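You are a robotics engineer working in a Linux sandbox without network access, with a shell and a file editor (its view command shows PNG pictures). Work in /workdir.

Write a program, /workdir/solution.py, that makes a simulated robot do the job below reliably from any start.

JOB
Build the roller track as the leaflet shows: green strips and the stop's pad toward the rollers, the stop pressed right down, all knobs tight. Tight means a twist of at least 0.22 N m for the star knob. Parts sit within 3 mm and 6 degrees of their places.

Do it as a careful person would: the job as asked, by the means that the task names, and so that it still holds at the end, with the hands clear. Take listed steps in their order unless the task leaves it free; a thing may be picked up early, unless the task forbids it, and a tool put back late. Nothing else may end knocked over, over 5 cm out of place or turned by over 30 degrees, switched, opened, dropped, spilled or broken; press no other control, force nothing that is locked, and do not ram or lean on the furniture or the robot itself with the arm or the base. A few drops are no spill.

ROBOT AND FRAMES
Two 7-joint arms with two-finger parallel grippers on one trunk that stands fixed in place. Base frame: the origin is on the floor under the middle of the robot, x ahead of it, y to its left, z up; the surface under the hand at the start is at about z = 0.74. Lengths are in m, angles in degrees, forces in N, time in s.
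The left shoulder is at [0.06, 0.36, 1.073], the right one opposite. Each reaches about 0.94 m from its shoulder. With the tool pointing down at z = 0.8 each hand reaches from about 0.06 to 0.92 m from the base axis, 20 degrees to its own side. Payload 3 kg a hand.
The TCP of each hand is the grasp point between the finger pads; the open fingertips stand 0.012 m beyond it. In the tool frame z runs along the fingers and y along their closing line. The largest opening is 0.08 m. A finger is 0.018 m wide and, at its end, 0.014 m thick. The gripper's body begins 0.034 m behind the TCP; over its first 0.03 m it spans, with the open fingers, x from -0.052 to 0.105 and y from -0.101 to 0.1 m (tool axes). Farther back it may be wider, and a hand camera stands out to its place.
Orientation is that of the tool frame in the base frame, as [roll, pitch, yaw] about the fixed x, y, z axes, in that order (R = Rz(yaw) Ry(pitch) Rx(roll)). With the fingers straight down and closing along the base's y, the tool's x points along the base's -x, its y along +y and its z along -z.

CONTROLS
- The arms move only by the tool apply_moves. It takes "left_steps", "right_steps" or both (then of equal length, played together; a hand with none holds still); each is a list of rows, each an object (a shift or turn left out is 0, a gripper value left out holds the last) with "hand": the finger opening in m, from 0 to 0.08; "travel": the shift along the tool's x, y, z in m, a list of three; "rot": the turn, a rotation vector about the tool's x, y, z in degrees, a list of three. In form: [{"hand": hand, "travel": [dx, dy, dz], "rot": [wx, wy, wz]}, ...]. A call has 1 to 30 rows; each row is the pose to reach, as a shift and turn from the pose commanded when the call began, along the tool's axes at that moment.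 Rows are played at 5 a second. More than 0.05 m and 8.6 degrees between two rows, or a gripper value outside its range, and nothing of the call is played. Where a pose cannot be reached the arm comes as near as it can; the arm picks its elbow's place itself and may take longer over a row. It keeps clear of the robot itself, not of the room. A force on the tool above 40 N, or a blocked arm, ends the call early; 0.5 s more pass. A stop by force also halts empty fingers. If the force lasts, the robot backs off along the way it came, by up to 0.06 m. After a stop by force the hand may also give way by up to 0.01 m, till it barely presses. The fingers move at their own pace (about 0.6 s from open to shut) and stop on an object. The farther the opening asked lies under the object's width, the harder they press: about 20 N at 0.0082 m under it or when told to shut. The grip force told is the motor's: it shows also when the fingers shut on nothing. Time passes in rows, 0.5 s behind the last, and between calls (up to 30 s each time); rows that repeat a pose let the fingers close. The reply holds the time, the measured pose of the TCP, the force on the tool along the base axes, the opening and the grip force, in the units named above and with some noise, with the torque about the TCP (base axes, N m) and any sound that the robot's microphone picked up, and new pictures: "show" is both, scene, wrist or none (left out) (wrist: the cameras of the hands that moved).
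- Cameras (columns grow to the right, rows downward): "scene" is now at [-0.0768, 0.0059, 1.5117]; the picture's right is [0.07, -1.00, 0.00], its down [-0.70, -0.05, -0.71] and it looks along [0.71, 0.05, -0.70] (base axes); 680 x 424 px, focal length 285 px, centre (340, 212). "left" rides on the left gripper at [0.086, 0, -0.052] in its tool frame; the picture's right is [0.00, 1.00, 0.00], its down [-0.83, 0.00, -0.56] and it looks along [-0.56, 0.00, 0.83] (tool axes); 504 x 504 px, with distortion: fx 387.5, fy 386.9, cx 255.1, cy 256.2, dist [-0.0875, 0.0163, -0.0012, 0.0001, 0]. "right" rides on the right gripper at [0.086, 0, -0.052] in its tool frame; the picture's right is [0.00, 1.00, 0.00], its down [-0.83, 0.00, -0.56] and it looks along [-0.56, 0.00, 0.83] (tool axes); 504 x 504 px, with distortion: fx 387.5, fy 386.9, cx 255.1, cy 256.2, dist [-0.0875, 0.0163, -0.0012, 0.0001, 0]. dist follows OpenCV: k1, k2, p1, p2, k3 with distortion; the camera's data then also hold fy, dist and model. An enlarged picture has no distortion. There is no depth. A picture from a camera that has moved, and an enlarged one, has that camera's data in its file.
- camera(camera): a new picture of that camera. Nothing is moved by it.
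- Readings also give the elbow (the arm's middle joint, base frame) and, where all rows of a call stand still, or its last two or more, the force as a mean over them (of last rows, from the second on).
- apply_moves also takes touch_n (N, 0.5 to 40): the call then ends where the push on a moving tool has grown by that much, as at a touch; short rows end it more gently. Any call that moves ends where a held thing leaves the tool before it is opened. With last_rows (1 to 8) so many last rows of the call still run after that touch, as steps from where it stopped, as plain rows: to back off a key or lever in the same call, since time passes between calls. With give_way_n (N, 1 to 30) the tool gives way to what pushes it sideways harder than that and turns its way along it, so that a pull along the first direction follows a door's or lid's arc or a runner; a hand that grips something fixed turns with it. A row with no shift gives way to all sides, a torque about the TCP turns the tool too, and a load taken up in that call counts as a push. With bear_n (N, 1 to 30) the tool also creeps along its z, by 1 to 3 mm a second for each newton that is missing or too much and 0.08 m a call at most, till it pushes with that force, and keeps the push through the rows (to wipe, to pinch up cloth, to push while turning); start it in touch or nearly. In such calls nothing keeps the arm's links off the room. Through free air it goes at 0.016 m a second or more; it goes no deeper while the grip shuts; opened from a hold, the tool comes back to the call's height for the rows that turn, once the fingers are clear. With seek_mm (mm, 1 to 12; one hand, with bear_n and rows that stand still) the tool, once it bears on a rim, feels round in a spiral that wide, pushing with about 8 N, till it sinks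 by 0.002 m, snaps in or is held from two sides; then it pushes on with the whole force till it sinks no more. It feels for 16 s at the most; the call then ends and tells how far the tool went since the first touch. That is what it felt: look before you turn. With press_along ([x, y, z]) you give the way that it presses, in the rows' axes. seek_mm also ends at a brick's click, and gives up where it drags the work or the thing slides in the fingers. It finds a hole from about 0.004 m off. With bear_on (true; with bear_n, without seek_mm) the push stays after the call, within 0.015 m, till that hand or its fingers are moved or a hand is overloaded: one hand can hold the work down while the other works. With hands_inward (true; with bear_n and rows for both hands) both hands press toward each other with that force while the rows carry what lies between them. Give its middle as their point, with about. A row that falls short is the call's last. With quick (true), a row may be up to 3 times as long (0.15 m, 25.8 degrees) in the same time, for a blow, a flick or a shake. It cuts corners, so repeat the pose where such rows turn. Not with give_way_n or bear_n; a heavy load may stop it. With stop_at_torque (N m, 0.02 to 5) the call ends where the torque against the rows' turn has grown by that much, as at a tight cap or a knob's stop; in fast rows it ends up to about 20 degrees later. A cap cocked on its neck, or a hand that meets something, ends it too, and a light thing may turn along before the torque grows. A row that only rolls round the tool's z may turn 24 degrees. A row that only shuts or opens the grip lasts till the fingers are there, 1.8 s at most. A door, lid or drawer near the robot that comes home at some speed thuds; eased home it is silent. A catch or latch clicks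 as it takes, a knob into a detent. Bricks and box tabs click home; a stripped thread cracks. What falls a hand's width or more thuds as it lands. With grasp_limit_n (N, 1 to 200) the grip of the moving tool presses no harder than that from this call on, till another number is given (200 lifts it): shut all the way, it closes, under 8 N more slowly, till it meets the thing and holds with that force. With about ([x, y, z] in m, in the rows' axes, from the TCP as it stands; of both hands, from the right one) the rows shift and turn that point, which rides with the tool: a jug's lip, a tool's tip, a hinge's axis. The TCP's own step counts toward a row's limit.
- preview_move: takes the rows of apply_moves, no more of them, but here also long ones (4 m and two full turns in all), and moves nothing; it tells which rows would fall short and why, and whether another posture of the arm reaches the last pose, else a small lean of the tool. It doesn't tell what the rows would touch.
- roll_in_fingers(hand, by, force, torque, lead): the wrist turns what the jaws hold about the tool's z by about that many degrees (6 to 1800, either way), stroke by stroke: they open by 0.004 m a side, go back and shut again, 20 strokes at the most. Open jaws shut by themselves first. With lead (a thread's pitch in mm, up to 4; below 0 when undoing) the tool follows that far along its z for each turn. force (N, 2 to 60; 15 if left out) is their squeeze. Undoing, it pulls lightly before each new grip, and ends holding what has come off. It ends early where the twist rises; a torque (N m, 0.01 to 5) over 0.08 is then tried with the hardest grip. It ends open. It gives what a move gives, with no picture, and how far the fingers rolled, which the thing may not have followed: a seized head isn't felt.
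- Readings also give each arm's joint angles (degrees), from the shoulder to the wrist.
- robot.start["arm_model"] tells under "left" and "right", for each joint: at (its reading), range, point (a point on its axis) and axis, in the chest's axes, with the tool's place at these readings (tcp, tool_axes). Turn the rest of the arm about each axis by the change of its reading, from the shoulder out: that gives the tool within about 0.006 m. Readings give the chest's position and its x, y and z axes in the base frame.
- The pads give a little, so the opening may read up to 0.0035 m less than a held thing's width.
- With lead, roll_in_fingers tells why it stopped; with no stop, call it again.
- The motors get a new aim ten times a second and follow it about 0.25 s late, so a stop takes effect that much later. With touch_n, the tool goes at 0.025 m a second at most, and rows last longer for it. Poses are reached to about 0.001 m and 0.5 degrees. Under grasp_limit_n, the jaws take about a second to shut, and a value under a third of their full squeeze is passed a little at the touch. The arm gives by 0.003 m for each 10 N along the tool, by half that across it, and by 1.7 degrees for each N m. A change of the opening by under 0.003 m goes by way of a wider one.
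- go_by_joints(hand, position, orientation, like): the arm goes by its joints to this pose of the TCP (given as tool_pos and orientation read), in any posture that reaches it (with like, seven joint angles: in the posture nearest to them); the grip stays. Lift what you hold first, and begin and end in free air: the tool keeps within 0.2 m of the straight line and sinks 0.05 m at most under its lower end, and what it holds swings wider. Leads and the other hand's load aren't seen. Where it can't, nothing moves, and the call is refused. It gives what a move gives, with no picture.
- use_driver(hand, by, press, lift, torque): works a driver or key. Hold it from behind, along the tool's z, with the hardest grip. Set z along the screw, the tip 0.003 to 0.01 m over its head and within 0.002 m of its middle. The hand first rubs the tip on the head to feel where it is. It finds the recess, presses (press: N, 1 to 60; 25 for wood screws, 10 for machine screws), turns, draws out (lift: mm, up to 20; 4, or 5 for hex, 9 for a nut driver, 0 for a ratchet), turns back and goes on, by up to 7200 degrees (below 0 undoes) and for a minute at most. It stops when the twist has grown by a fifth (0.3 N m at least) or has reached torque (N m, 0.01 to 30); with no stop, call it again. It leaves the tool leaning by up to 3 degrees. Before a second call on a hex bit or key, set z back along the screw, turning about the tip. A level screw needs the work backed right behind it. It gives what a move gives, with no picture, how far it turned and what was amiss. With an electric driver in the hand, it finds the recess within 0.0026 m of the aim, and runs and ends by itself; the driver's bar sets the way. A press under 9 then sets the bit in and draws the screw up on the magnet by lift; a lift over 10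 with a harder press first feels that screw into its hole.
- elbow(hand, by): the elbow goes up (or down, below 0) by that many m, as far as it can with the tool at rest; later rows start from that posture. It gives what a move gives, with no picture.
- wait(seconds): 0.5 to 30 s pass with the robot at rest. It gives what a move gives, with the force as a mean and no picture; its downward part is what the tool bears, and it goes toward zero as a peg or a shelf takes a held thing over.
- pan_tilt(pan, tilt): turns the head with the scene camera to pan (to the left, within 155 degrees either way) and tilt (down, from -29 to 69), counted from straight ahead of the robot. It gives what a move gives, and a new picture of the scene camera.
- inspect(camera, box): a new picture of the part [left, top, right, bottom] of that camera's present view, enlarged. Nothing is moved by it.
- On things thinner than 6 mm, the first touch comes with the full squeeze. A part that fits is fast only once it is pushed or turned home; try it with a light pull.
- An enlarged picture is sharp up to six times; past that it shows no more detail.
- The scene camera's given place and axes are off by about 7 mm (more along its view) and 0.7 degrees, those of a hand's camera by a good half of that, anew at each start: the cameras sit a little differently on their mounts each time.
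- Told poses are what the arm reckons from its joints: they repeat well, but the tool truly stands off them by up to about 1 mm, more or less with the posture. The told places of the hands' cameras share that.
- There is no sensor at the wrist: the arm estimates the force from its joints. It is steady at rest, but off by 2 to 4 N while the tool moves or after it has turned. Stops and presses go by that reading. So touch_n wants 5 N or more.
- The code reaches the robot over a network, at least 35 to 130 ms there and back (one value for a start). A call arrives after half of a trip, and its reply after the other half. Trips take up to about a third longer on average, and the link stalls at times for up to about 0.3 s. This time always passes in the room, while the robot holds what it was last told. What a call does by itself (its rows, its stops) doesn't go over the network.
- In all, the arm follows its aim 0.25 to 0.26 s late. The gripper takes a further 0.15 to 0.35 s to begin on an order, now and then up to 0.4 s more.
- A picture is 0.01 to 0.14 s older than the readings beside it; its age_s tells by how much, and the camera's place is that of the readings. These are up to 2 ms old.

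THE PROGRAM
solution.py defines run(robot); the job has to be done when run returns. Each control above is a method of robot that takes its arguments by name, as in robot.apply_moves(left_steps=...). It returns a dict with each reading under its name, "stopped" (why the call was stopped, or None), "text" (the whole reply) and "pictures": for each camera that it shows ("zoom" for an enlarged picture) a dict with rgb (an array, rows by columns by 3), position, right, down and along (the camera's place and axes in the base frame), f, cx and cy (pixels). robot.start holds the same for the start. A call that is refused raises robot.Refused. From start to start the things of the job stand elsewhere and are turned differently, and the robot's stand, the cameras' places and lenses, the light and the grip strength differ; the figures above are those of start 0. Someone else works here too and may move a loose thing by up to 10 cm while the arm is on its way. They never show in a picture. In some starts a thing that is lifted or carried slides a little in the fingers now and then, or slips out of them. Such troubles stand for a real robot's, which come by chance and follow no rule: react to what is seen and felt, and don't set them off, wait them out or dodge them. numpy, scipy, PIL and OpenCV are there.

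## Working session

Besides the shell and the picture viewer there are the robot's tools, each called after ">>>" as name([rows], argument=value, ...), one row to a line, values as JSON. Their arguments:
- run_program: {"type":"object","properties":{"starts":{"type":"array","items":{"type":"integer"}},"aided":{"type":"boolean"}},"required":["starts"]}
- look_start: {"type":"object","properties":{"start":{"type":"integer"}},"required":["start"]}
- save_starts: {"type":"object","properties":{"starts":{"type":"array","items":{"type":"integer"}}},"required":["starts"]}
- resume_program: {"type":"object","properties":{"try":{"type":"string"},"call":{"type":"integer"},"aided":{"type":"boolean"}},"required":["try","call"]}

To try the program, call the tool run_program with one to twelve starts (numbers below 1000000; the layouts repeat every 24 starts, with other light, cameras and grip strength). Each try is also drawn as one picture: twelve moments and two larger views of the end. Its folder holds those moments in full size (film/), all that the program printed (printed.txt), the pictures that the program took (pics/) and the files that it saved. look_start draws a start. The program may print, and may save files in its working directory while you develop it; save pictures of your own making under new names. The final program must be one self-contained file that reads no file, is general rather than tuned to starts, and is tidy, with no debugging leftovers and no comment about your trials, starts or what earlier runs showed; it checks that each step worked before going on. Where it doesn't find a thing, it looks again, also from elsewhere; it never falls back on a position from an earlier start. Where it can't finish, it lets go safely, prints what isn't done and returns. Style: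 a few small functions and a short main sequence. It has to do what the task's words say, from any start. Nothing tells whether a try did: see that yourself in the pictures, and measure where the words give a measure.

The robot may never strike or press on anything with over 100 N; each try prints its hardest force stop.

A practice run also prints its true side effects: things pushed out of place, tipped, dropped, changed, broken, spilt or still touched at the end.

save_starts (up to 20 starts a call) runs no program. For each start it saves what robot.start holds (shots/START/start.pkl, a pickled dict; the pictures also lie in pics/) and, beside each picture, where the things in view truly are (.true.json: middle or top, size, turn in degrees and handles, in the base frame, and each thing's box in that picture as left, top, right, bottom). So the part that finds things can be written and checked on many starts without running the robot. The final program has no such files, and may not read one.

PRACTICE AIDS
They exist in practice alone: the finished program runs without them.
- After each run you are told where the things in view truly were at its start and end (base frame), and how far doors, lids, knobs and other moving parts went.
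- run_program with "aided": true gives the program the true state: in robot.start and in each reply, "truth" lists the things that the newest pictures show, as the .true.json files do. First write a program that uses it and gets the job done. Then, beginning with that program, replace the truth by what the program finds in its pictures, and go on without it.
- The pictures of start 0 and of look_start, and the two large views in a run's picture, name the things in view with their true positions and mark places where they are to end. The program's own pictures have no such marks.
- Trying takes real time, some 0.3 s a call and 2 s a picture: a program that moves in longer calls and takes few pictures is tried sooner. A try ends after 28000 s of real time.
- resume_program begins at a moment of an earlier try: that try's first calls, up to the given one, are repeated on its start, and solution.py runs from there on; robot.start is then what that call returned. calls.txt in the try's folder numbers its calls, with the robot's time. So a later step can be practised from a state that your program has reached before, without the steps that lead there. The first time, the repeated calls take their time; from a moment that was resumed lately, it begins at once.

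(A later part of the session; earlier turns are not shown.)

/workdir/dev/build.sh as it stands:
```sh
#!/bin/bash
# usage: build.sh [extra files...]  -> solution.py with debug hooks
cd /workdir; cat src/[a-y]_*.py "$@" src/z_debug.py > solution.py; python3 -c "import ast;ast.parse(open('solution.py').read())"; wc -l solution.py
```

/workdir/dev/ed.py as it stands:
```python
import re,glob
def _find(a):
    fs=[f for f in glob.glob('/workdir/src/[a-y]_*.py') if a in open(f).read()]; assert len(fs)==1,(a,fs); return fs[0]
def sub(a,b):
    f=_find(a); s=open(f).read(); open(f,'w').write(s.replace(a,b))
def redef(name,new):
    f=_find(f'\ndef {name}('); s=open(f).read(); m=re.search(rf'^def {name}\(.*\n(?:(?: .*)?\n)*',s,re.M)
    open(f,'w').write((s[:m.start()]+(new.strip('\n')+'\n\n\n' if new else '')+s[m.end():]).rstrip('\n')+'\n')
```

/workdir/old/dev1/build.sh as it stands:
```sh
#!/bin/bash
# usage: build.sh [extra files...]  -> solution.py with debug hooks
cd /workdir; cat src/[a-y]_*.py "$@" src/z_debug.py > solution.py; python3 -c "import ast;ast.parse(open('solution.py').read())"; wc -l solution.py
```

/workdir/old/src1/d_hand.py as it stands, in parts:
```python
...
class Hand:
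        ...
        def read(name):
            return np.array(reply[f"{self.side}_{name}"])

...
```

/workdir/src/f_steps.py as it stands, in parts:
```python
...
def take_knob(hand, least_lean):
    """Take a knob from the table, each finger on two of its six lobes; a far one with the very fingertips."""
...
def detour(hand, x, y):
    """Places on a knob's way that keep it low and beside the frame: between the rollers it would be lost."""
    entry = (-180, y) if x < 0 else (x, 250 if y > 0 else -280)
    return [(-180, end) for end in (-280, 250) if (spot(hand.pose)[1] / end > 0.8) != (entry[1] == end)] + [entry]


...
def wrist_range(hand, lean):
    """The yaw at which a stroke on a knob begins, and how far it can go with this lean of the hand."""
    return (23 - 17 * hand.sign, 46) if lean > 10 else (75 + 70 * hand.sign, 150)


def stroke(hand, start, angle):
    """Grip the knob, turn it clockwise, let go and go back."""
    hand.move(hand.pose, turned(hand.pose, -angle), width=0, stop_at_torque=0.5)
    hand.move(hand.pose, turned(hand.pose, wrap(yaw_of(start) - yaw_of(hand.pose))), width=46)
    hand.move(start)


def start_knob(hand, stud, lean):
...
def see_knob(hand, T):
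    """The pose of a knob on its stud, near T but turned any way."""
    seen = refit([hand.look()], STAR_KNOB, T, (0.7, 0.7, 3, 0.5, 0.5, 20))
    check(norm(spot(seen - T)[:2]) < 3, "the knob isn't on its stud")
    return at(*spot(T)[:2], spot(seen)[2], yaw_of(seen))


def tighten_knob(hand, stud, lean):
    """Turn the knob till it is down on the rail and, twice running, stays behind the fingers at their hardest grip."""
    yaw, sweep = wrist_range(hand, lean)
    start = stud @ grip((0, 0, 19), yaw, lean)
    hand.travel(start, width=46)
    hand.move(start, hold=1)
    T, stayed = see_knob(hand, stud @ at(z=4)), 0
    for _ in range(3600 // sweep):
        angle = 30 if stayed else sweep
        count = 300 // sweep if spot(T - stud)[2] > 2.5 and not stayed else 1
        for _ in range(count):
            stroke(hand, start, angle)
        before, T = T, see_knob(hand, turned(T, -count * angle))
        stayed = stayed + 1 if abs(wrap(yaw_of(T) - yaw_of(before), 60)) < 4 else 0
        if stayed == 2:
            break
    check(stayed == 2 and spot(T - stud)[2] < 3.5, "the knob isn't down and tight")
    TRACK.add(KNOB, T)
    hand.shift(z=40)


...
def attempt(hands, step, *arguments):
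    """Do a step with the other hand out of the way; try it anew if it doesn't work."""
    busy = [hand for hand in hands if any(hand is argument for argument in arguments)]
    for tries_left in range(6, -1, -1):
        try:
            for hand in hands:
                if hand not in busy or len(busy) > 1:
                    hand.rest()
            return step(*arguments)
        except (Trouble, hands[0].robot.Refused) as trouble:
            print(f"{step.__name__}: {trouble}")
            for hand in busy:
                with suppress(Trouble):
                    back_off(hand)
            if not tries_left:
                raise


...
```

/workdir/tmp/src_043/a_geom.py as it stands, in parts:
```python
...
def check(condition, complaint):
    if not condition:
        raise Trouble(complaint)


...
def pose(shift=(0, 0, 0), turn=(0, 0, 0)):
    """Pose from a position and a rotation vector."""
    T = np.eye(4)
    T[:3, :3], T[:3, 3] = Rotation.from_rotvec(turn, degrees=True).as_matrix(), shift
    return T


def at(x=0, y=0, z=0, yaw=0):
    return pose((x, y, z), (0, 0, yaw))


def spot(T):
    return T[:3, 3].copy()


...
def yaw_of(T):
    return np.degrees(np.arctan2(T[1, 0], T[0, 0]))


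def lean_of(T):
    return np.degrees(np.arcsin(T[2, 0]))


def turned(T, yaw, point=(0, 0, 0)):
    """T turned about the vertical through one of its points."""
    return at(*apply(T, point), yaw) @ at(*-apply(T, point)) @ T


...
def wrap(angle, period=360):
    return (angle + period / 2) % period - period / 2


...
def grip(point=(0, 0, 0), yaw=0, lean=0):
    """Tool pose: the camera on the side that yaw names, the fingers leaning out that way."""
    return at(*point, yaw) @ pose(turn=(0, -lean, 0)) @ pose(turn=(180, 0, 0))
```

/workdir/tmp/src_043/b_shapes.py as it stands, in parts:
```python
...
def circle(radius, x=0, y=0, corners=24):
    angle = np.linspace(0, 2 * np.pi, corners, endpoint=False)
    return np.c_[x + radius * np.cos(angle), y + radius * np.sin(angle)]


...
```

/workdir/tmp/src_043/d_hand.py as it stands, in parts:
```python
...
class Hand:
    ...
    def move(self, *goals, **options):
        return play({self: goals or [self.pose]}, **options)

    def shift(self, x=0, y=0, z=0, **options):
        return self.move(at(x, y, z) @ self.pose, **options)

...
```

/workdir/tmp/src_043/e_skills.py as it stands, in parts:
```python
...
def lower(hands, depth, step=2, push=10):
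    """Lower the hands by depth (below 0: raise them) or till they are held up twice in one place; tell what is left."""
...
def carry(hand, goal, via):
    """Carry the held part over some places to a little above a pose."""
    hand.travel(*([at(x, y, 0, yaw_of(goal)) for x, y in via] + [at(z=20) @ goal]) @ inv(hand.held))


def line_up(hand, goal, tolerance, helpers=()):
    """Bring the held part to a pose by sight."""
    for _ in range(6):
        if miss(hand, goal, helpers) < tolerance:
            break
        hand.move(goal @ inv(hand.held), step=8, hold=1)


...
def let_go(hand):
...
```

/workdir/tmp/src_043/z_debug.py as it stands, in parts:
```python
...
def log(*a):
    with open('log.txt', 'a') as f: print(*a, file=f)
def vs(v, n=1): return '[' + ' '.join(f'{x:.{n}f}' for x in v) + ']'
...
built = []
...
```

```bash
cd /workdir && dev/lb 044_start112 50 75 | cut -c1-170
```

```text
 #50 r 83.3 [-76.5 0 200.6] -89.6 0.9 F [0 0.8 -1.7] w 79.7 0
 #51 r 85.2 [-90.4 -350.1 332.3] -89.8 24.9 F [0.5 0.2 -1] w 79.7 0
 seen 0052_r knob [-158.2 -435 -0.4]15:0.93 [-44.4 -456.9 -0.2]-44:0.75 [66.2 -503 -0.4]91:0.70 [-45.7 -519 -0.1]-2:0.62
 #53 r 89.6 [-158.8 -435.6 100.3] -165.2 5.2 F [2.5 -0.9 1.2] w 79.7 0.1
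 seen 0054_r knob [-157.3 -434.9 0]15:0.74 [-168.2 -438 0.3]135:0.35
 #55 r 92.1 [-157.2 -434.9 60.4] -165.2 0.3 F [3.3 -0.5 3.7] w 46.8 0.1
 #56 r 94.6 [-156.9 -433.9 16.5] -165.2 0.3 F [-1.5 -1.5 -0.4] w 46.8 0.1
  grasp 0057_r KNOB n2 d [-0.2 -0.2 0.1] [0 0 -0.1] at [-157.5 -435.1 0.1] [0 0 14.8] q 0.67
 #58 r 96.2 [-157 -433.8 16.5] -165.2 0.3 F [-1.1 -1.6 -0.8] w 33.1 43.4
 #59 r 101.3 [-175.4 -315.5 59] -33.6 0.6 F [-3.3 1.8 -4.9] w 0 32 stopped in row 23 (right hand): the held thing left the tool; the commanded pose is now the measured on
TROUBLE 59 stopped in row 23 (right hand): the held thing left the tool; the commanded pose is now the measured one
 #60 r 102.6 [-175.3 -315.9 58.9] -33.6 0.6 F [-3.3 1.1 -4.7] w 4.1 0.1
 #61 r 104 [-175.8 -316.1 119] -33.6 0.5 F [-3.2 0.2 -8.5] w 4.1 0.1
 #62 r 109.7 [-166.7 -375.1 99.9] -165.2 5.3 F [-2.4 -0.9 -0.9] w 79.9 0
 seen 0063_r knob
 #64 r 114.3 [-167.1 -375.1 201.1] -165.1 5.2 F [-2.1 -1.3 -1.2] w 79.9 0.1
 #65 r 116.3 [-166.7 -384.6 332.3] -89.9 25.2 F [-1.4 1.8 -4.4] w 79.9 0.2
 seen 0066_r knob [66.9 -503.2 -0.4]92:0.81 [-44.1 -456.8 -0.2]-32:0.78 [-39 -522.7 2.1]-124:0.77 up[0 0.4 0.9] [-101.5 -310.7 6.9]92:0
 #67 r 137.2 [-44.5 -456.5 99.8] -152 5.2 F [-2.7 0.9 -2.5] w 79.9 0.1
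 seen 0068_r knob [-44.3 -456.5 -0.1]19:0.76
 #69 r 139.6 [-44.2 -457.1 61] -160.8 0.1 F [-1.7 -1.3 -1.5] w 46.1 0
 #70 r 142.1 [-43.9 -456.8 16.1] -160.8 0.1 F [-1.2 1.2 0.7] w 46.1 0
  grasp 0071_r KNOB n2 d [-0.1 -0.2 0.2] [0 0 0.3] at [-44.3 -456.7 0.1] [0 0 19.5] q 0.66
 #72 r 144.4 [-44 -457.1 16.2] -160.8 0.1 F [-1.7 1.4 0.5] w 33.1 42.2
 #73 r 151 [-178.9 -195.5 56.7] 4.8 0.3 F [-3 -0.6 -5.9] w 33.1 42.9
 #74 r 154.3 [-78.3 -111.2 117.7] 4.8 0.3 F [-0.7 0.2 -6.3] w 33.1 42.6
  m 0075_r KNOB n4 d [0.8 0 0.8] [0 0 0] at [-77.2 -111.2 102.4] [0.3 -0.2 -174.9] q 0.53 F[-0.2 -0.4 -0.8]0.66
```

```bash
cd /workdir && grep "seen 0066" runs/044_start112/log.txt; dev/pm 2 1.4 044_112:66 044_112:66o
```

```text
    seen 0066_r knob [66.9 -503.2 -0.4]92:0.81 [-44.1 -456.8 -0.2]-32:0.78 [-39.0 -522.7 2.1]-124:0.77 up[-0.0 0.4 0.9] [-101.5 -310.7 6.9]92:0.37 up[0.3 0.8 0.6]
```

View /workdir/tmp/m.jpg

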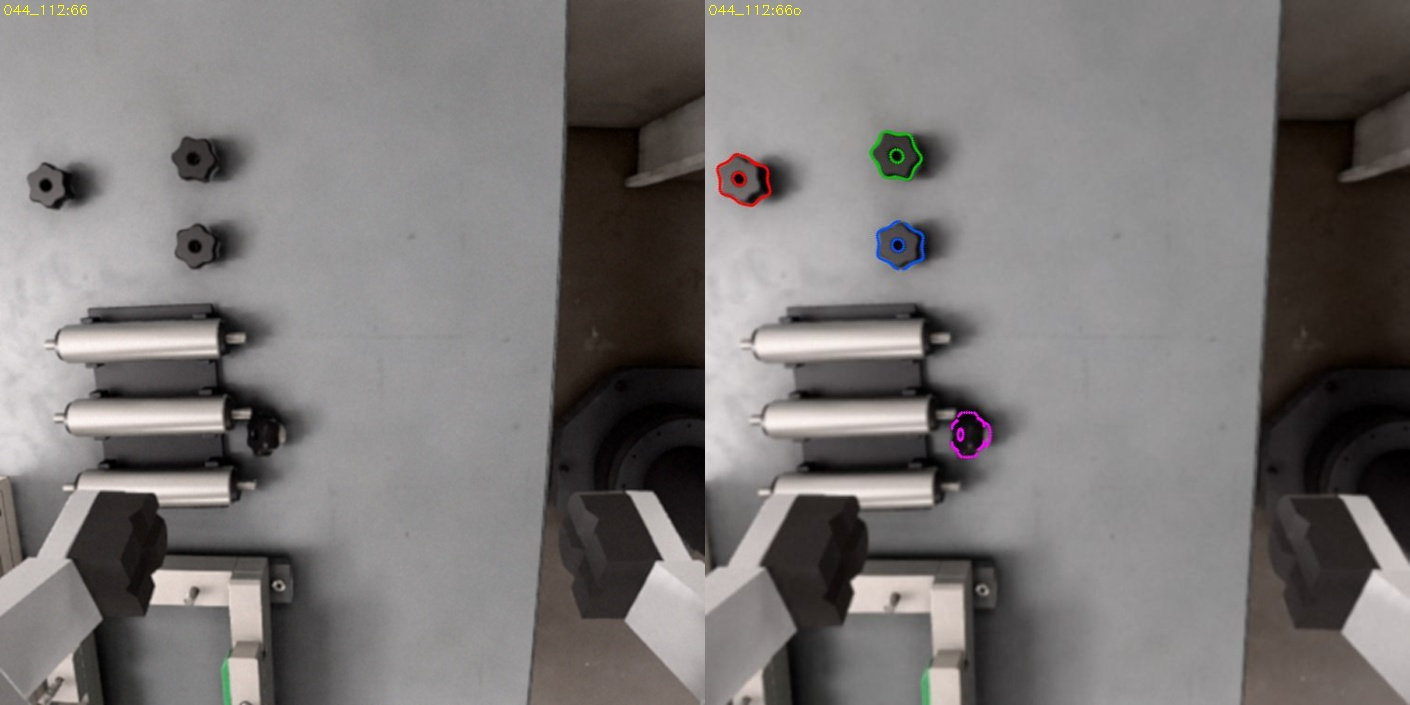

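```bash
cd /workdir && python3 - <<'P'
import sys,re,glob; sys.path.insert(0,'dev')
from ed import *
redef('stroke','''
def stroke(hand, start, angle):
    """Grip the knob, turn it clockwise, let go and go back; on a tight knob the fingers slide."""
    hand.move(hand.pose, turned(hand.pose, -angle), width=0, stop_at_torque=1.5)
    hand.move(hand.pose, turned(hand.pose, wrap(yaw_of(start) - yaw_of(hand.pose))), width=46)
    hand.move(start)
''')
sub('angle = 30 if stayed else sweep','angle = 46 if stayed else sweep')
sub('range(6, -1, -1)','range(9, -1, -1)')
for f in glob.glob('runs/0[2-4]*/log.txt'):
    v=[float(m) for m in re.findall(r' w 3[23]\.\d (\d\d\.\d) ',open(f).read())]
    if len(v)>20 and sorted(v)[len(v)//2]<21: print(f)
P
cat > tmp/exp.py <<'P'


def seating(hand, stud):
    take_knob(hand, 0)
    yaw, sweep = wrist_range(hand, lean_of(hand.pose))
    above = stud @ at(z=13.5, yaw=yaw - yaw_of(inv(hand.held)))
    carry(hand, above, detour(hand, *spot(stud)[:2]))
    for dx, dy, r in (0, 0, 1.2), (-1, 0, 1.2), (1, 0, 1.2), (0, 1, 1.2), (0, -1, 1.2), (-2, 0, 2), (2, 0, 2), (0, 2, 2), (0, -2, 2), (0, 0, 2):
        line_up(hand, pose((dx, dy, 0)) @ above, 0.6)
        def z(): return f"{vs(spot(hand.pose)[:2])} z{spot(hand.pose @ hand.held)[2]:.1f} F{vs(hand.r['right_wrist_force'], 0)}"
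        out = [vs(spot(hand.held)), z()]
        lower([hand], 9); out.append(z())
        hand.move(*[at(x, y) @ hand.pose for x, y in circle(r, corners=8)], hand.pose, hold=2); out.append(z())
        left = lower([hand], -10, 1.2)
        log('EXP', dx, dy, r, *out, f'left {left:.1f}')
        if left < -5: break
    line_up(hand, above, 0.8)
    lower([hand], 9)
    hand.move(*[at(x, y) @ hand.pose for x, y in circle(1.2, corners=8)], hand.pose, hold=2)
    hand.move(turned(hand.pose, -46, spot(hand.held)), stop_at_torque=0.5)
    check(lower([hand], -20, 1.2) < -11, "the knob's thread hasn't taken")
    let_go(hand)

def experiment(hand, stud, lean):
    yaw, sweep = wrist_range(hand, lean)
    start = stud @ grip((0, 0, 19), yaw, lean)
    hand.move(start, hold=1)
    T = see_knob(hand, built[-1][1]); out = [f'{yaw_of(T) % 60:.1f}']
    def M(): return hand.r[hand.side + '_ft_torque'][2]
    hand.move(turned(start, 3)); hand.move(start, turn=1, hold=8); out.append(f'base {M():+.2f}')
    for width in 46, 0:
        hand.move(width=width, hold=4); out.append(f"|| {hand.r[hand.side + '_grip_force']:.0f}N")
        for _ in range(18):
            hand.move(turned(hand.pose, -2.5), turn=1.3, hold=8); out.append(f'{wrap(yaw - yaw_of(hand.pose)):.0f}:{M():+.2f}' + f'/{hand.width:.1f}' * (not width))
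        hand.move(width=46, hold=8); out.append(f'open {M():+.2f}')
        hand.move(start); hand.move(start)
    T = see_knob(hand, T)
    log('EXP on', *out, f'{yaw_of(T) % 60:.1f}')
    start = stud @ grip((0, 0, 19), 5, 0)
    hand.move(start, hold=1); hand.move(start, hold=1); T = see_knob(hand, T); out = [f'{yaw_of(T) % 60:.1f}']
    for _ in range(2):
        stroke(hand, start, 46); T = see_knob(hand, T); out.append(f'{yaw_of(T) % 60:.1f}')
    log('EXP upright', *out)
    hand.shift(z=40)

def job(left, right):
    stud = at(-79, -112, 70)
    return [(find_frame, right), (find_frame, left), (fit_near_rail, right, left), (seating, right, stud), (tighten_knob, right, stud, 35), (experiment, right, stud, 35)]
CAP = 380
P
dev/build.sh tmp/exp.py
```

```text
runs/025_start70/log.txt
runs/036_start105/log.txt
runs/020_start0/log.txt
1230 solution.py
```

>>> run_program(starts=[105,109,112])

```text
start 105: the program ran to its end; ended at 757 s after 379 calls; force stops 5, the hardest at 45 N; side effects: none; picture: runs/045_start105/film.png
truly, at the start (base frame, m): steel roller middle [0.8, 0.353, 0.76], turned -104.0 degrees; steel roller middle [0.772, 0.241, 0.76], turned -104.0 degrees; steel roller middle [0.721, -0.242, 0.76], turned -92.0 degrees; steel roller middle [0.719, -0.3, 0.76], turned -92.0 degrees; brake roller middle [0.786, 0.297, 0.76], turned -104.0 degrees; steel roller middle [0.717, -0.358, 0.76], turned -92.0 degrees; guide rail middle [0.63, 0.306, 0.75], turned -90.0 degrees; guide rail middle [0.576, -0.251, 0.75], turned -95.0 degrees; star knob middle [0.638, -0.446, 0.751], turned -64.0 degrees; star knob middle [0.842, -0.35, 0.751], turned -72.0 degrees; star knob middle [0.778, -0.474, 0.751], turned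 -71.0 degrees; star knob middle [0.886, -0.451, 0.751], turned -96.0 degrees; end stop middle [0.754, 0.464, 0.766], turned -86.0 degrees; roller cradle middle [0.719, -0.3, 0.749], turned -92.0 degrees; roller cradle middle [0.786, 0.297, 0.749], turned -104.0 degrees
truly, at the end (base frame, m): steel roller middle [0.8, 0.353, 0.76], turned -104.0 degrees; steel roller middle [0.772, 0.241, 0.76], turned -104.0 degrees; steel roller middle [0.721, -0.242, 0.76], turned -92.0 degrees; steel roller middle [0.719, -0.3, 0.76], turned -92.0 degrees; brake roller middle [0.786, 0.297, 0.76], turned -104.0 degrees; steel roller middle [0.717, -0.358, 0.76], turned -92.0 degrees; guide rail middle [0.63, 0.306, 0.75], turned -90.0 degrees; guide rail middle [0.75, 0.012, 0.8], turned -90.0 degrees; star knob middle [0.661, 0.005, 0.753], turned 40.0 degrees; star knob middle [0.748, -0.1, 0.828], turned -127.0 degrees; star knob middle [0.778, -0.474, 0.751], turned -71.0 degrees; end stop middle [0.754, 0.464, 0.766], turned -86.0 degrees; roller cradle middle [0.719, -0.3, 0.749], turned -92.0 degrees; roller cradle middle [0.786, 0.297, 0.749], turned -104.0 degrees
fit_near_rail: stopped in row 2 (right hand): the held thing left the tool; the commanded pose is now the measured one
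seating: the knob isn't seen where it should be
seating: stopped in row 11 (right hand): the force on the tool passed its limit at 40 N (the readings are from after the stop); the commanded pose is now the measured one
seating: the knob's thread hasn't taken
seating: stopped in row 2 (right hand): the held thing left the tool; the commanded pose is now the measured one
seating: stopped in row 3 (right hand): the force on the tool passed its limit at 41 N (the readings are from after the stop); the commanded pose is now the measured one
seating: stopped in row 2 (right hand): the force on the tool passed its limit at 44 N (the readings are from after the stop); the commanded pose is now the measured one
seating: a pose is out of reach
y({self: goals or [self.pose]}, **options)
  File "solution.py", line 439, in play
    reply = hand.robot.apply_moves(**options)
  File "solution.py", line 1216, in f
    assert CALL[0] < globals().get('CAP', 1200), 'call cap'
           ^^^^^^^^^^^^^^^^^^^^^^^^^^^^^^^^^^^^
AssertionError: call cap

start 109: the program ran to its end; ended at 500 s after 246 calls; force stops 0; side effects: none; picture: runs/045_start109/film.png
truly, at the start (base frame, m): steel roller middle [0.83, 0.347, 0.76], turned -98.0 degrees; steel roller middle [0.815, 0.232, 0.76], turned -98.0 degrees; steel roller middle [0.807, -0.245, 0.76], turned -89.0 degrees; steel roller middle [0.808, -0.303, 0.76], turned -89.0 degrees; brake roller middle [0.823, 0.289, 0.76], turned -98.0 degrees; steel roller middle [0.809, -0.361, 0.76], turned -89.0 degrees; guide rail middle [0.665, 0.17, 0.75], turned -95.0 degrees; guide rail middle [0.595, -0.246, 0.75], turned -76.0 degrees; star knob middle [0.64, -0.474, 0.751], turned -78.0 degrees; star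 knob middle [0.695, -0.332, 0.751], turned -79.0 degrees; star knob middle [0.7, -0.453, 0.751], turned -87.0 degrees; star knob middle [0.878, -0.458, 0.751], turned -94.0 degrees; end stop middle [0.64, 0.385, 0.766], turned -120.0 degrees; roller cradle middle [0.823, 0.289, 0.749], turned -98.0 degrees
truly, at the end (base frame, m): steel roller middle [0.83, 0.347, 0.76], turned -98.0 degrees; steel roller middle [0.815, 0.232, 0.76], turned -98.0 degrees; steel roller middle [0.812, -0.241, 0.76], turned -89.0 degrees; steel roller middle [0.814, -0.298, 0.76], turned -89.0 degrees; brake roller middle [0.823, 0.289, 0.76], turned -98.0 degrees; steel roller middle [0.814, -0.357, 0.76], turned -89.0 degrees; guide rail middle [0.664, 0.171, 0.75], turned -95.0 degrees; guide rail middle [0.751, 0.012, 0.8], turned -90.0 degrees; star knob middle [0.694, -0.053, 0.751], turned -97.0 degrees; star knob middle [0.688, -0.014, 0.751], turned -11.0 degrees; star knob middle [0.7, -0.453, 0.751], turned -87.0 degrees; star knob middle [0.878, -0.458, 0.751], turned -94.0 degrees; end stop middle [0.64, 0.385, 0.766], turned -120.0 degrees; roller cradle middle [0.813, -0.299, 0.749], turned -89.0 degrees; roller cradle middle [0.823, 0.289, 0.749], turned -98.0 degrees
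fit_near_rail: the rail doesn't go into its place
seating: stopped in row 13 (right hand): the held thing left the tool; the commanded pose is now the measured one
seating: stopped in row 23 (right hand): the held thing left the tool; the commanded pose is now the measured one
seating: the fingers don't get round the knob
seating: the fingers don't get round the knob
seating: the fingers don't get round the knob
seating: the fingers don't get round the knob
seating: the fingers don't get round the knob
seating: the fingers don't get round the knob
seating: the fingers don't get round the knob
seating: the fingers don't get round the knob
Not done: seating, tighten_knob, experiment

start 112: the program ran to its end; ended at 647 s after 379 calls; force stops 0; side effects: none; picture: runs/045_start112/film.png
truly, at the start (base frame, m): steel roller middle [0.753, 0.361, 0.76], turned -72.0 degrees; steel roller middle [0.788, 0.25, 0.76], turned -72.0 degrees; steel roller middle [0.82, -0.259, 0.76], turned -88.0 degrees; steel roller middle [0.822, -0.317, 0.76], turned -88.0 degrees; brake roller middle [0.77, 0.306, 0.76], turned -72.0 degrees; steel roller middle [0.824, -0.375, 0.76], turned -88.0 degrees; guide rail middle [0.576, 0.266, 0.75], turned -86.0 degrees; guide rail middle [0.644, -0.235, 0.75], turned -64.0 degrees; star knob middle [0.668, -0.423, 0.751], turned -75.0 degrees; star knob middle [0.78, -0.507, 0.751], turned -96.0 degrees; star knob middle [0.781, -0.445, 0.751], turned -69.0 degrees; star knob middle [0.892, -0.491, 0.751], turned -56.0 degrees; end stop middle [0.772, 0.452, 0.766], turned -79.0 degrees; roller cradle middle [0.77, 0.306, 0.749], turned -72.0 degrees
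truly, at the end (base frame, m): steel roller middle [0.753, 0.361, 0.76], turned -72.0 degrees; steel roller middle [0.788, 0.25, 0.76], turned -72.0 degrees; steel roller middle [0.82, -0.259, 0.76], turned -88.0 degrees; steel roller middle [0.822, -0.317, 0.76], turned -88.0 degrees; brake roller middle [0.77, 0.306, 0.76], turned -72.0 degrees; steel roller middle [0.824, -0.375, 0.76], turned -88.0 degrees; guide rail middle [0.576, 0.266, 0.75], turned -86.0 degrees; guide rail middle [0.751, 0.012, 0.8], turned -90.0 degrees; star knob middle [0.748, -0.1, 0.827], turned -176.0 degrees; star knob middle [0.78, -0.507, 0.751], turned -96.0 degrees; star knob middle [0.781, -0.445, 0.751], turned -69.0 degrees; end stop middle [0.772, 0.452, 0.766], turned -79.0 degrees; roller cradle middle [0.822, -0.317, 0.749], turned -88.0 degrees; leaflet middle [1.05, -0.046, 0.873], turned -89.0 degrees; roller cradle middle [0.77, 0.306, 0.749], turned -72.0 degrees
seating: stopped in row 10 (right hand): the held thing left the tool; the commanded pose is now the measured one
seating: the knob isn't seen where it should be
seating: the knob's thread hasn't taken
seating: stopped in row 21 (right hand): the held thing left the tool; the commanded pose is now the measured one
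y({self: goals or [self.pose]}, **options)
  File "solution.py", line 439, in play
    reply = hand.robot.apply_moves(**options)
  File "solution.py", line 1216, in f
    assert CALL[0] < globals().get('CAP', 1200), 'call cap'
           ^^^^^^^^^^^^^^^^^^^^^^^^^^^^^^^^^^^^
AssertionError: call cap
```

```bash
cd /workdir; for d in runs/045_*; do echo ${d: -3}; grep "EXP\|TROUBLE" $d/log.txt; done
```

```text
105
TROUBLE 58 stopped in row 2 (right hand): the held thing left the tool; the commanded pose is now the measured one
EXP 0 0 1.2 [0.6 -0.1 14.2] [-79.5 -112.2] z83.5 F[-4 -1 0] [-80.1 -111.6] z78.3 F[-3 -1 6] [-80.0 -111.6] z78.3 F[-6 -2 7] left -3.2
EXP -1 0 1.2 [0.1 0.1 14.9] [-79.8 -112.0] z84.5 F[1 1 -2] [-79.9 -111.7] z77.7 F[-2 -0 6] [-79.9 -111.7] z77.7 F[-3 -0 7] left -2.6
EXP 1 0 1.2 [-0.1 0.1 15.1] [-77.9 -111.8] z83.0 F[-0 0 -1] [-78.2 -111.7] z78.3 F[-7 -2 3] [-78.3 -111.7] z77.8 F[-6 -2 6] left -9.2
TROUBLE 142 the knob isn't seen where it should be
TROUBLE 143 stopped in row 3 (right hand): the force on the tool passed its limit at 40 N (the readings are from after the stop); the commanded pose is now the measured one
TROUBLE 143 the knob has slipped out
TROUBLE 158 stopped in row 11 (right hand): the force on the tool passed its limit at 40 N (the readings are from after the stop); the commanded pose is now the measured one
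TROUBLE 159 stopped in row 5 (right hand): the force on the tool passed its limit at 45 N (the readings are from after the stop); the commanded pose is now the measured one
EXP 0 0 1.2 [-0.5 -0.1 14.9] [-78.2 -112.3] z83.0 F[-2 -0 -4] [-79.1 -111.8] z78.2 F[-3 -1 7] [-79.1 -111.8] z78.2 F[-3 -1 7] left -4.5
EXP -1 0 1.2 [-0.8 0.3 15.2] [-79.1 -111.2] z83.7 F[0 -0 -0] [-79.0 -111.6] z77.9 F[-3 -1 6] [-79.0 -111.6] z77.9 F[-2 -2 5] left -3.8
EXP 1 0 1.2 [-0.9 0.1 15.5] [-77.1 -111.8] z83.8 F[-0 -1 -2] [-78.0 -111.7] z78.1 F[-6 -2 6] [-78.0 -111.7] z78.0 F[-5 0 6] left -3.0
EXP 0 1 1.2 [-1.7 0.1 15.8] [-77.5 -110.8] z82.7 F[-2 -2 -2] [-77.8 -111.5] z77.6 F[0 -0 -0] [-77.8 -111.5] z77.6 F[-4 -3 2] left 0.1
EXP 0 -1 1.2 [-2.0 0.1 15.7] [-77.0 -112.3] z83.6 F[-2 0 -2] [-77.6 -111.5] z77.7 F[-5 1 6] [-77.6 -111.5] z77.8 F[-5 0 7] left -3.8
EXP -2 0 2 [-2.1 0.0 15.6] [-78.7 -111.5] z83.9 F[0 0 -1] [-78.0 -111.4] z77.9 F[-4 -1 6] [-78.0 -111.4] z77.9 F[-5 -1 7] left -3.1
EXP 2 0 2 [-1.9 0.2 16.0] [-74.5 -111.8] z83.3 F[2 1 -2] [-72.9 -111.4] z79.5 F[3 0 8] [-73.7 -112.0] z76.9 F[-0 -1 3] left -2.7
EXP 0 2 2 [-6.5 -0.5 9.1] [-72.4 -110.4] z84.1 F[1 -0 1] [-72.3 -111.0] z80.1 F[-4 -4 8] [-72.2 -111.0] z80.1 F[-4 -4 7] left -4.4
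EXP 0 -2 2 [0.1 -0.3 3.6] [-79.6 -114.8] z83.1 F[2 -3 18] [-80.1 -114.3] z80.8 F[-0 0 0] [-79.9 -114.5] z80.8 F[0 1 -1] left -0.3
EXP 0 0 2 [-2.9 -0.2 2.0] [-76.4 -112.2] z84.4 F[-3 -2 1] [-76.4 -112.3] z82.2 F[-1 -0 0] [-76.4 -112.2] z82.3 F[-4 -1 2] left -1.0
TROUBLE 278 the knob's thread hasn't taken
EXP 0 0 1.2 [1.7 0.1 15.0] [-80.5 -111.7] z84.1 F[-3 -1 -2] [-80.8 -112.0] z77.7 F[-4 -2 6] [-79.6 -111.6] z77.6 F[-2 -1 5] left -9.8
TROUBLE 305 stopped in row 2 (right hand): the held thing left the tool; the commanded pose is now the measured one
TROUBLE 333 stopped in row 3 (right hand): the force on the tool passed its limit at 41 N (the readings are from after the stop); the commanded pose is now the measured one
TROUBLE 361 stopped in row 2 (right hand): the force on the tool passed its limit at 44 N (the readings are from after the stop); the commanded pose is now the measured one
TROUBLE 369 a pose is out of reach
109
TROUBLE 150 stopped in row 13 (right hand): the held thing left the tool; the commanded pose is now the measured one
TROUBLE 164 stopped in row 23 (right hand): the held thing left the tool; the commanded pose is now the measured one
112
TROUBLE 60 stopped in row 10 (right hand): the held thing left the tool; the commanded pose is now the measured one
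EXP 0 0 1.2 [0.3 0.1 15.6] [-79.1 -112.2] z83.6 F[-4 1 -6] [-79.4 -111.7] z79.1 F[-0 0 -0] [-79.3 -111.8] z79.1 F[-4 0 -0] left -0.9
EXP -1 0 1.2 [0.6 0.5 15.5] [-80.7 -111.7] z83.2 F[-0 2 1] [-80.2 -111.8] z78.2 F[-2 -1 6] [-80.2 -111.8] z78.2 F[-3 -1 7] left -3.2
EXP 1 0 1.2 [0.2 0.3 15.8] [-78.6 -111.5] z83.2 F[0 0 -4] [-78.8 -111.8] z79.3 F[-0 -0 -0] [-78.7 -111.8] z79.4 F[0 0 0] left -0.7
EXP 0 1 1.2 [0.5 0.1 15.9] [-80.5 -110.9] z83.2 F[-2 -1 -1] [-80.3 -111.6] z78.1 F[-1 -1 -0] [-80.3 -111.6] z78.1 F[-1 -2 1] left -0.6
EXP 0 -1 1.2 [-0.7 0.2 16.6] [-78.1 -112.9] z83.2 F[-0 0 0] [-78.9 -111.7] z77.6 F[-2 2 6] [-78.9 -111.7] z77.6 F[-2 1 7] left -3.5
EXP -2 0 2 [-1.6 0.4 16.8] [-79.6 -111.2] z83.8 F[1 0 -2] [-79.1 -111.8] z77.3 F[3 0 3] [-79.1 -111.8] z77.3 F[2 0 3] left -2.4
EXP 2 0 2 [-1.2 0.2 16.7] [-76.2 -111.8] z83.3 F[-0 -0 -0] [-75.6 -111.6] z79.6 F[-2 -1 8] [-74.7 -111.3] z79.1 F[-1 -1 8] left -0.6
EXP 0 2 2 [-6.0 -0.6 15.1] [-73.5 -110.1] z82.9 F[-0 1 1] [-73.1 -111.1] z78.2 F[1 -4 7] [-73.1 -111.1] z78.1 F[0 -6 7] left -3.4
TROUBLE 153 the knob isn't seen where it should be
EXP 0 0 1.2 [1.4 -0.0 15.6] [-80.5 -112.1] z83.3 F[-3 1 -7] [-81.5 -112.1] z77.7 F[-7 -2 6] [-81.5 -112.1] z77.7 F[-7 0 8] left -3.3
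EXP -1 0 1.2 [0.9 -0.0 15.7] [-80.9 -112.2] z82.3 F[1 -1 0] [-81.4 -112.0] z77.7 F[-4 -3 8] [-81.4 -112.0] z77.9 F[-5 -2 8] left -4.4
EXP 1 0 1.2 [0.9 0.2 16.1] [-78.9 -111.4] z83.7 F[0 -2 -0] [-79.7 -111.6] z78.8 F[-4 -1 6] [-79.6 -111.6] z78.8 F[-8 -2 8] left -3.8
EXP 0 1 1.2 [2.7 0.1 14.9] [-82.0 -110.9] z83.5 F[-0 1 -0] [-80.8 -111.9] z79.2 F[4 -2 6] [-80.8 -111.9] z79.1 F[4 -2 6] left -4.9
EXP 0 -1 1.2 [-3.8 0.2 19.0] [-75.9 -112.9] z83.2 F[-0 -1 -1] [-74.8 -112.8] z77.4 F[1 0 6] [-74.6 -113.4] z77.3 F[1 -2 7] left -2.9
EXP -2 0 2 [-4.3 0.3 19.5] [-76.9 -112.2] z83.3 F[1 -1 -3] [-76.4 -111.9] z76.8 F[-2 0 7] [-79.0 -111.8] z73.8 F[-7 -0 3] left 0.4
EXP 2 0 2 [-8.2 -0.7 19.8] [-69.1 -112.0] z83.7 F[-2 -0 1] [-68.9 -111.3] z76.2 F[0 2 5] [-68.7 -112.6] z76.2 F[2 0 3] left -2.1
EXP 0 2 2 [-9.7 -0.5 21.1] [-69.9 -110.1] z84.1 F[-1 -1 -1] [-69.2 -110.2] z74.6 F[2 0 2] [-69.5 -110.3] z74.6 F[1 0 0] left -0.1
EXP 0 -2 2 [-8.3 -0.8 19.9] [-71.4 -114.0] z83.1 F[-0 1 -0] [-71.1 -113.9] z76.0 F[-2 -0 5] [-70.1 -114.9] z76.0 F[-0 -2 4] left -1.4
EXP 0 0 2 [-8.5 -1.0 19.8] [-71.0 -112.2] z83.4 F[1 -2 -2] [-71.0 -112.1] z76.1 F[-1 1 4] [-70.3 -112.2] z76.1 F[-1 0 5] left -1.4
TROUBLE 265 the knob's thread hasn't taken
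TROUBLE 276 stopped in row 21 (right hand): the held thing left the tool; the commanded pose is now the measured one
EXP 0 0 1.2 [0.3 -0.0 16.0] [-79.5 -111.6] z83.6 F[-4 1 -6] [-79.8 -111.8] z77.7 F[-2 -1 5] [-79.8 -111.8] z77.7 F[-7 -1 8] left -3.5
EXP -1 0 1.2 [-0.0 -0.0 15.7] [-79.7 -112.2] z84.4 F[1 0 -2] [-79.9 -111.8] z78.1 F[-3 -1 5] [-79.9 -111.8] z78.0 F[-7 -1 6] left -2.9
EXP 1 0 1.2 [-0.5 -0.1 16.0] [-77.7 -111.8] z83.7 F[-1 -0 -2] [-78.2 -111.7] z78.6 F[-4 -1 7] [-78.1 -111.7] z78.6 F[-8 -2 6] left -3.5
EXP 0 1 1.2 [0.9 0.3 14.7] [-80.1 -110.6] z83.4 F[1 -0 -0] [-79.3 -111.8] z79.4 F[-1 -4 8] [-79.3 -111.8] z79.3 F[-2 -3 9] left -5.3
```

```bash
cd /workdir && dev/lb 045_start109 148 215 | cut -c1-170 | grep -v "w 79\.[0-9] \|w 80"; dev/lb 045_start109 215 246 x | cut -c1-140
```

```text
 #148 r 187.8 [-187.6 -486 14] -167 0.1 F [0.5 1.7 1.2] w 33.5 26.9
 #149 r 194.4 [-178.8 -208.3 58] 5 0.1 F [-4.1 -4.8 -3] w 33.5 26.7
 #150 r 197.5 [-78.4 -111.7 119.5] 5 0.2 F [-2.9 -5.2 -3.6] w 0 20.8 stopped in row 13 (right hand): the held thing left the tool; the commanded pose is now the measured 
TROUBLE 150 stopped in row 13 (right hand): the held thing left the tool; the commanded pose is now the measured one
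 #151 r 198.9 [-78.4 -111.6 119.4] 5 0.2 F [-2.8 -5.1 -3.8] w 4 0.1
 #152 r 200.6 [-78.5 -112.5 179.7] 5 0.2 F [-3.3 -3.1 -2.5] w 4 0.1
 seen 0154_r knob [-130.8 -338.7 2]-44:0.38 up[-0.1 0.3 0.9]
 seen 0157_r knob [-132.4 -343.9 -0.2]133:0.94 [-129.1 -468.9 1.5]-179:0.85 up[0.1 0.3 1] [50.8 -470.3 -0.2]178:0.77 [-132.4 -59.9 21.6
 seen 0159_r knob [-132.8 -342.8 -1.2]72:0.77
 #160 r 252.1 [-133.3 -343.1 60.1] -168.1 0.2 F [-0.8 1.4 -1.2] w 46 0.1
 #161 r 254.6 [-132.6 -343 14.7] -168.1 0.2 F [-0.1 -0.9 3.1] w 46 0
  grasp 0162_r KNOB n2 d [0.5 0.3 0.3] [0 0 -0.2] at [-132.2 -342.5 -0.9] [0 0 71.6] q 0.71
 #163 r 256.6 [-132.7 -343.1 14.7] -168.1 0.2 F [-0.1 -1.5 2.9] w 33.5 27
 #164 r 261.7 [-167.2 -295.3 62.8] -37.9 0.5 F [-3.5 -7 -1.7] w 0 21.2 stopped in row 23 (right hand): the held thing left the tool; the commanded pose is now the measure
TROUBLE 164 stopped in row 23 (right hand): the held thing left the tool; the commanded pose is now the measured one
 #165 r 262.9 [-167.1 -295.3 63] -37.9 0.4 F [-3.3 -5.5 -2.3] w 4 0.1
 #166 r 264.6 [-167 -295.2 123.3] -37.9 0.4 F [-4.1 -4.4 -1.5] w 4 0.1
 seen 0168_r knob [-158.7 -359.9 0.3]-164:0.35
 seen 0171_r knob [-153.1 -364.5 -0.4]75:0.90 [-125 -469.3 0.8]-118:0.82 up[0.2 0.2 1] [51 -470.4 -0.3]178:0.80 [-132.3 -60.1 21.5]-134
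 seen 0173_r knob [-154 -362.4 20.5]17:0.64 up[0 0 -1]
 #174 r 314.9 [-153.6 -362.2 61.5] 16.6 28 F [-1.7 -5.2 -2] w 46 0
 #175 r 317.1 [-152.5 -362.7 33.3] 16.5 27.4 F [-1.6 0.3 1.2] w 46 0.1 TOUCH
 #176 r 318.4 [-153.1 -362.9 32.1] 16.3 27.1 F [-1.5 -1.8 2] w 46 0.1 TOUCH
 #177 r 319.6 [-152.5 -363 31.1] 16.5 27.4 F [0 0.6 -0.6] w 46 0.1 TOUCH
 #178 r 320.8 [-154.1 -362.6 31.3] 16.6 28 F [-0.5 -0.9 0.2] w 50 0.2
 #179 r 322.4 [-153.7 -362.1 91.1] 16.6 28 F [1.9 0.1 0.9] w 50 0.1
 seen 0181_r knob [-154.7 -363 21]139:0.69 up[0 0 -1]
 #182 r 334.9 [-154.5 -363.2 61.3] -40.9 28.2 F [-1.1 0.6 0.7] w 47 0.1
 #183 r 337.3 [-154.6 -362.8 16.8] -40.9 28.2 F [0.2 0.7 0.9] w 47 0.1
  grasp 0184_r KNOB n14 d [-0.4 0.3 0.5] [0 0 0.1] at [-155.1 -362.7 21.5] [62.2 167.6 2.7] q 0.50
 #185 r 339.5 [-154.6 -362.8 16.9] -40.9 28.1 F [-0.2 0.4 1.6] w 32.5 26.9
 #186 r 344.1 [-179.2 -0.1 40.2] -0.5 52.1 F [0 0.1 3.4] w 32.5 26.8
 #187 r 345.4 [-178.4 -0.4 38.6] -0.5 52.1 F [-0.3 1.4 -0.9] w 32 25.6 TOUCH
 #188 r 346.7 [-178.5 0 37.6] -0.6 52.1 F [-0.2 0.8 4.1] w 32 25.9 TOUCH
 #189 r 348.2 [-179.7 -0.2 37.7] -0.5 52.1 F [0 -0.6 2.2] w 42 0.1
 #190 r 349.8 [-179.4 -0.3 97.2] -0.5 52.1 F [2.5 -2.1 0.1] w 42 0
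 seen 0192_r knob [-138.8 -26.7 21.1]136:0.45 up[0 0 -1]
 #193 r 364.1 [-138.9 -26.3 61.3] -163.7 28 F [5.2 4.5 -0.1] w 47 0.2
 #194 r 366.2 [-138.3 -27.1 37.8] -163.7 28.1 F [-0.1 0 2.5] w 46.7 0.1 TOUCH
 #195 r 367.4 [-137.9 -26.6 37.7] -163.7 28 F [2.3 -0.5 0.3] w 47 0 TOUCH
 #196 r 368.9 [-139 -26.6 37.7] -163.7 28 F [1.8 -0.7 -1.7] w 51 0.1
 #197 r 370.3 [-138.9 -26.1 97.4] -163.7 28 F [-0.1 -0.5 -1.3] w 51 0.1
 seen 0199_r knob [-132 -59.8 21.7]-131:0.64 up[0 0 -1] [-138.6 -26.3 21.4]-44:0.62 up[0 0 -1]
 #200 r 387.7 [-132.1 -59.2 80] 168.5 27.7 F [0.9 0.6 0.6] w 47 0.1
 #201 r 388.7 [-131.6 -59.5 60.8] 168.7 27.6 F [1.3 -0.7 -0.6] w 47 0.2
 #202 r 391.1 [-131.4 -58.5 29.8] 168.6 27.7 F [-0.3 3.4 1.9] w 47 0.9 TOUCH
 #203 r 392.3 [-131.3 -58.6 29.6] 168.5 27.8 F [1 -0.5 0.5] w 47 0.1 TOUCH
 #204 r 393.7 [-131.5 -59.5 29.7] 168.5 27.8 F [0.4 -0.2 -0.6] w 51 0.1
 #205 r 395.1 [-132 -59.9 89.1] 168.6 27.8 F [-0.6 -1.3 0.3] w 51 0
 seen 0208_r knob [-139.3 -25.8 21.5]-162:0.70 up[0 0 -1] [-132.2 -60.4 22]-11:0.64 up[0 0 -1]
 #209 r 410.4 [-138.8 -25.8 79.1] 168 28 F [1.3 -0.7 -1.8] w 50 0
 #210 r 411.5 [-139.1 -25.8 61.6] 168.1 28 F [0.4 -1.4 0.9] w 50 0.1
 #211 r 413.7 [-138.3 -25.9 34.4] 168 28.2 F [1.5 -0.1 0.8] w 50 0 TOUCH
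 #212 r 414.9 [-138.4 -25.8 34.6] 168 28.2 F [-0.1 -0.1 1] w 50 0.1 TOUCH
 #213 r 416.1 [-139.1 -25.5 34.3] 167.7 28.1 F [-0.5 -0.4 0.4] w 54 0
 #214 r 417.5 [-139 -25.8 93.8] 167.8 28.1 F [-0.7 2 0.3] w 54 0.1
 seen 0217_r knob [-138.8 -25.6 21.5]78:0.64 up[0 0 -1] [-132.1 -61.4 21.7]-130:0.62 up[0 0 -1]
 #219 r 434.1 [-138.1 -25.1 37.6] 17.8 26.9 F [-0.8 0.1 0] w 47 0 TOUCH
 #220 r 435.3 [-137.9 -25.5 37.7] 17.7 26.9 F [-0.3 -1.9 0.7] w 47 0 TOUCH
 seen 0224_r knob [-139 -25.9 21.5]-103:0.64 up[0 0 -1] [-131.9 -61.9 21.7]-131:0.63 up[0 0 -1]
 #226 r 450.3 [-138.2 -25.8 34.5] -12.2 26.8 F [-0.7 -1 -1.7] w 50 0.2 TOUCH
 #227 r 451.5 [-138.7 -25.5 34.5] -12.2 26.8 F [-0.2 1.8 3.4] w 50 0 TOUCH
 seen 0231_r knob [-138.9 -25.5 21.5]-43:0.68 up[0 0 -1] [-132.3 -62.8 21.8]-10:0.63 up[0 0 -1]
 #233 r 465.4 [-138.5 -25.7 37.4] -162.6 27.9 F [0 -2.1 0.3] w 38.5 0 TOUCH
 #234 r 466.6 [-138.8 -25.7 37.4] -162.5 28.1 F [1.3 1.2 -0.1] w 38.5 0.3 TOUCH
 seen 0238_r knob [-138.9 -25.7 21.5]18:0.66 up[0 0 -1] [-132 -63 21.9]-131:0.62 up[0 0 -1]
 #241 r 490.7 [-138 -25.5 34.2] 167.6 28.5 F [2.3 0.5 0] w 42 0.4 TOUCH
 #242 r 491.9 [-138.1 -25.5 34.6] 167.4 28 F [-0.1 -1.3 3] w 42 0.2 TOUCH
END 246 19:52:15
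```

```bash
cd /workdir && dev/pm 3 1.0 045_109:173o 045_109:192o 045_109:199o 045_109:208o 045_109:231o 045_109:238o; grep -E "^  #(17[4-7]|19[3-5]|20[1-3]|21[0-2]|21[89]|220|22[5-7]|23[2-4]|24[0-2]) " runs/045_start109/log.txt | sed -E 's/ +/ /g' | cut -c1-175
```

```text
 #174 r 314.9 [-153.6 -362.2 61.5] yaw 16.6 lean 28.0 F [-1.7 -5.2 -2.0] M [0.55 0.08 -0.02] w 46.0 0.0 q [2 48 1 84 -8 75 -190] 
 #175 r 317.1 [-152.5 -362.7 33.3] yaw 16.5 lean 27.4 F [-1.6 0.3 1.2] M [-0.01 -0.12 0.01] w 46.0 0.1 q [1 51 2 84 -8 72 -190] TOUCH 
 #176 r 318.4 [-153.1 -362.9 32.1] yaw 16.3 lean 27.1 F [-1.5 -1.8 2.0] M [0.21 -0.23 -0.03] w 46.0 0.1 q [1 51 2 84 -8 72 -189] TOUCH 
 #177 r 319.6 [-152.5 -363.0 31.1] yaw 16.5 lean 27.4 F [0.0 0.6 -0.6] M [-0.16 0.05 0.09] w 46.0 0.1 q [1 51 2 83 -8 72 -189] TOUCH 
 #193 r 364.1 [-138.9 -26.3 61.3] yaw -163.7 lean 28.0 F [5.2 4.5 -0.1] M [-0.15 0.46 -0.29] w 47.0 0.2 q [65 55 -35 99 64 14 -28] 
 #194 r 366.2 [-138.3 -27.1 37.8] yaw -163.7 lean 28.1 F [-0.1 0.0 2.5] M [0.05 0.02 -0.02] w 46.7 0.1 q [62 58 -32 97 65 12 -29] TOUCH 
 #195 r 367.4 [-137.9 -26.6 37.7] yaw -163.7 lean 28.0 F [2.3 -0.5 0.3] M [-0.05 0.05 -0.03] w 47.0 0.0 q [62 58 -32 97 65 12 -28] TOUCH 
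 #201 r 388.7 [-131.6 -59.5 60.8] yaw 168.7 lean 27.6 F [1.3 -0.7 -0.6] M [-0.11 0.01 0.07] w 47.0 0.2 q [75 64 -50 99 56 22 13] 
 #202 r 391.1 [-131.4 -58.5 29.8] yaw 168.6 lean 27.7 F [-0.3 3.4 1.9] M [-0.07 -0.02 -0.22] w 47.0 0.9 q [72 67 -46 97 56 20 13] TOUCH 
 #203 r 392.3 [-131.3 -58.6 29.6] yaw 168.5 lean 27.8 F [1.0 -0.5 0.5] M [0.07 0.07 0.11] w 47.0 0.1 q [72 66 -46 97 56 19 13] TOUCH 
 #210 r 411.5 [-139.1 -25.8 61.6] yaw 168.1 lean 28.0 F [0.4 -1.4 0.9] M [0.23 0.11 0.13] w 50.0 0.1 q [77 65 -50 97 52 24 20] 
 #211 r 413.7 [-138.3 -25.9 34.4] yaw 168.0 lean 28.2 F [1.5 -0.1 0.8] M [-0.15 0.17 -0.08] w 50.0 0.0 q [76 68 -49 95 53 23 20] TOUCH 
 #212 r 414.9 [-138.4 -25.8 34.6] yaw 168.0 lean 28.2 F [-0.1 -0.1 1.0] M [-0.05 0.11 0.10] w 50.0 0.1 q [76 68 -48 95 53 22 20] TOUCH 
 #218 r 432.0 [-138.4 -26.2 62.0] yaw 17.7 lean 26.9 F [-7.8 -4.4 -2.7] M [0.38 -0.61 0.44] w 47.0 0.0 q [38 46 -10 105 -1 4 -164] 
 #219 r 434.1 [-138.1 -25.1 37.6] yaw 17.8 lean 26.9 F [-0.8 0.1 0.0] M [0.00 -0.13 -0.07] w 47.0 0.0 q [38 49 -9 103 -2 3 -163] TOUCH 
 #220 r 435.3 [-137.9 -25.5 37.7] yaw 17.7 lean 26.9 F [-0.3 -1.9 0.7] M [0.21 0.05 -0.01] w 47.0 0.0 q [38 49 -9 103 -2 3 -162] TOUCH 
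 #225 r 448.1 [-138.8 -26.8 61.2] yaw -12.3 lean 26.8 F [2.6 -3.1 0.9] M [0.27 0.35 0.21] w 50.0 0.0 q [56 50 -28 100 0 16 -128] 
 #226 r 450.3 [-138.2 -25.8 34.5] yaw -12.2 lean 26.8 F [-0.7 -1.0 -1.7] M [0.04 -0.32 0.04] w 50.0 0.2 q [56 54 -28 98 2 15 -128] TOUCH 
 #227 r 451.5 [-138.7 -25.5 34.5] yaw -12.2 lean 26.8 F [-0.2 1.8 3.4] M [-0.15 0.20 0.00] w 50.0 0.0 q [56 54 -28 99 2 15 -128] TOUCH 
 #232 r 463.3 [-139.1 -26.7 61.8] yaw -162.6 lean 27.9 F [4.5 8.1 5.0] M [-0.70 0.52 -0.51] w 38.5 0.1 q [60 53 -30 100 58 11 -26] 
 #233 r 465.4 [-138.5 -25.7 37.4] yaw -162.6 lean 27.9 F [0.0 -2.1 0.3] M [0.15 -0.06 0.05] w 38.5 0.0 q [58 55 -27 98 58 10 -26] TOUCH 
 #234 r 466.6 [-138.8 -25.7 37.4] yaw -162.5 lean 28.1 F [1.3 1.2 -0.1] M [-0.13 0.12 -0.01] w 38.5 0.3 q [58 55 -27 98 58 9 -26] TOUCH 
 #240 r 488.4 [-138.7 -25.9 61.1] yaw 167.5 lean 28.2 F [-0.9 1.8 0.4] M [-0.21 -0.05 -0.10] w 42.0 0.1 q [76 64 -49 97 49 23 22] 
 #241 r 490.7 [-138.0 -25.5 34.2] yaw 167.6 lean 28.5 F [2.3 0.5 0.0] M [0.00 0.08 -0.17] w 42.0 0.4 q [74 67 -47 95 49 21 23] TOUCH 
 #242 r 491.9 [-138.1 -25.5 34.6] yaw 167.4 lean 28.0 F [-0.1 -1.3 3.0] M [-0.06 -0.08 0.19] w 42.0 0.2 q [74 66 -46 95 49 21 23] TOUCH 
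```

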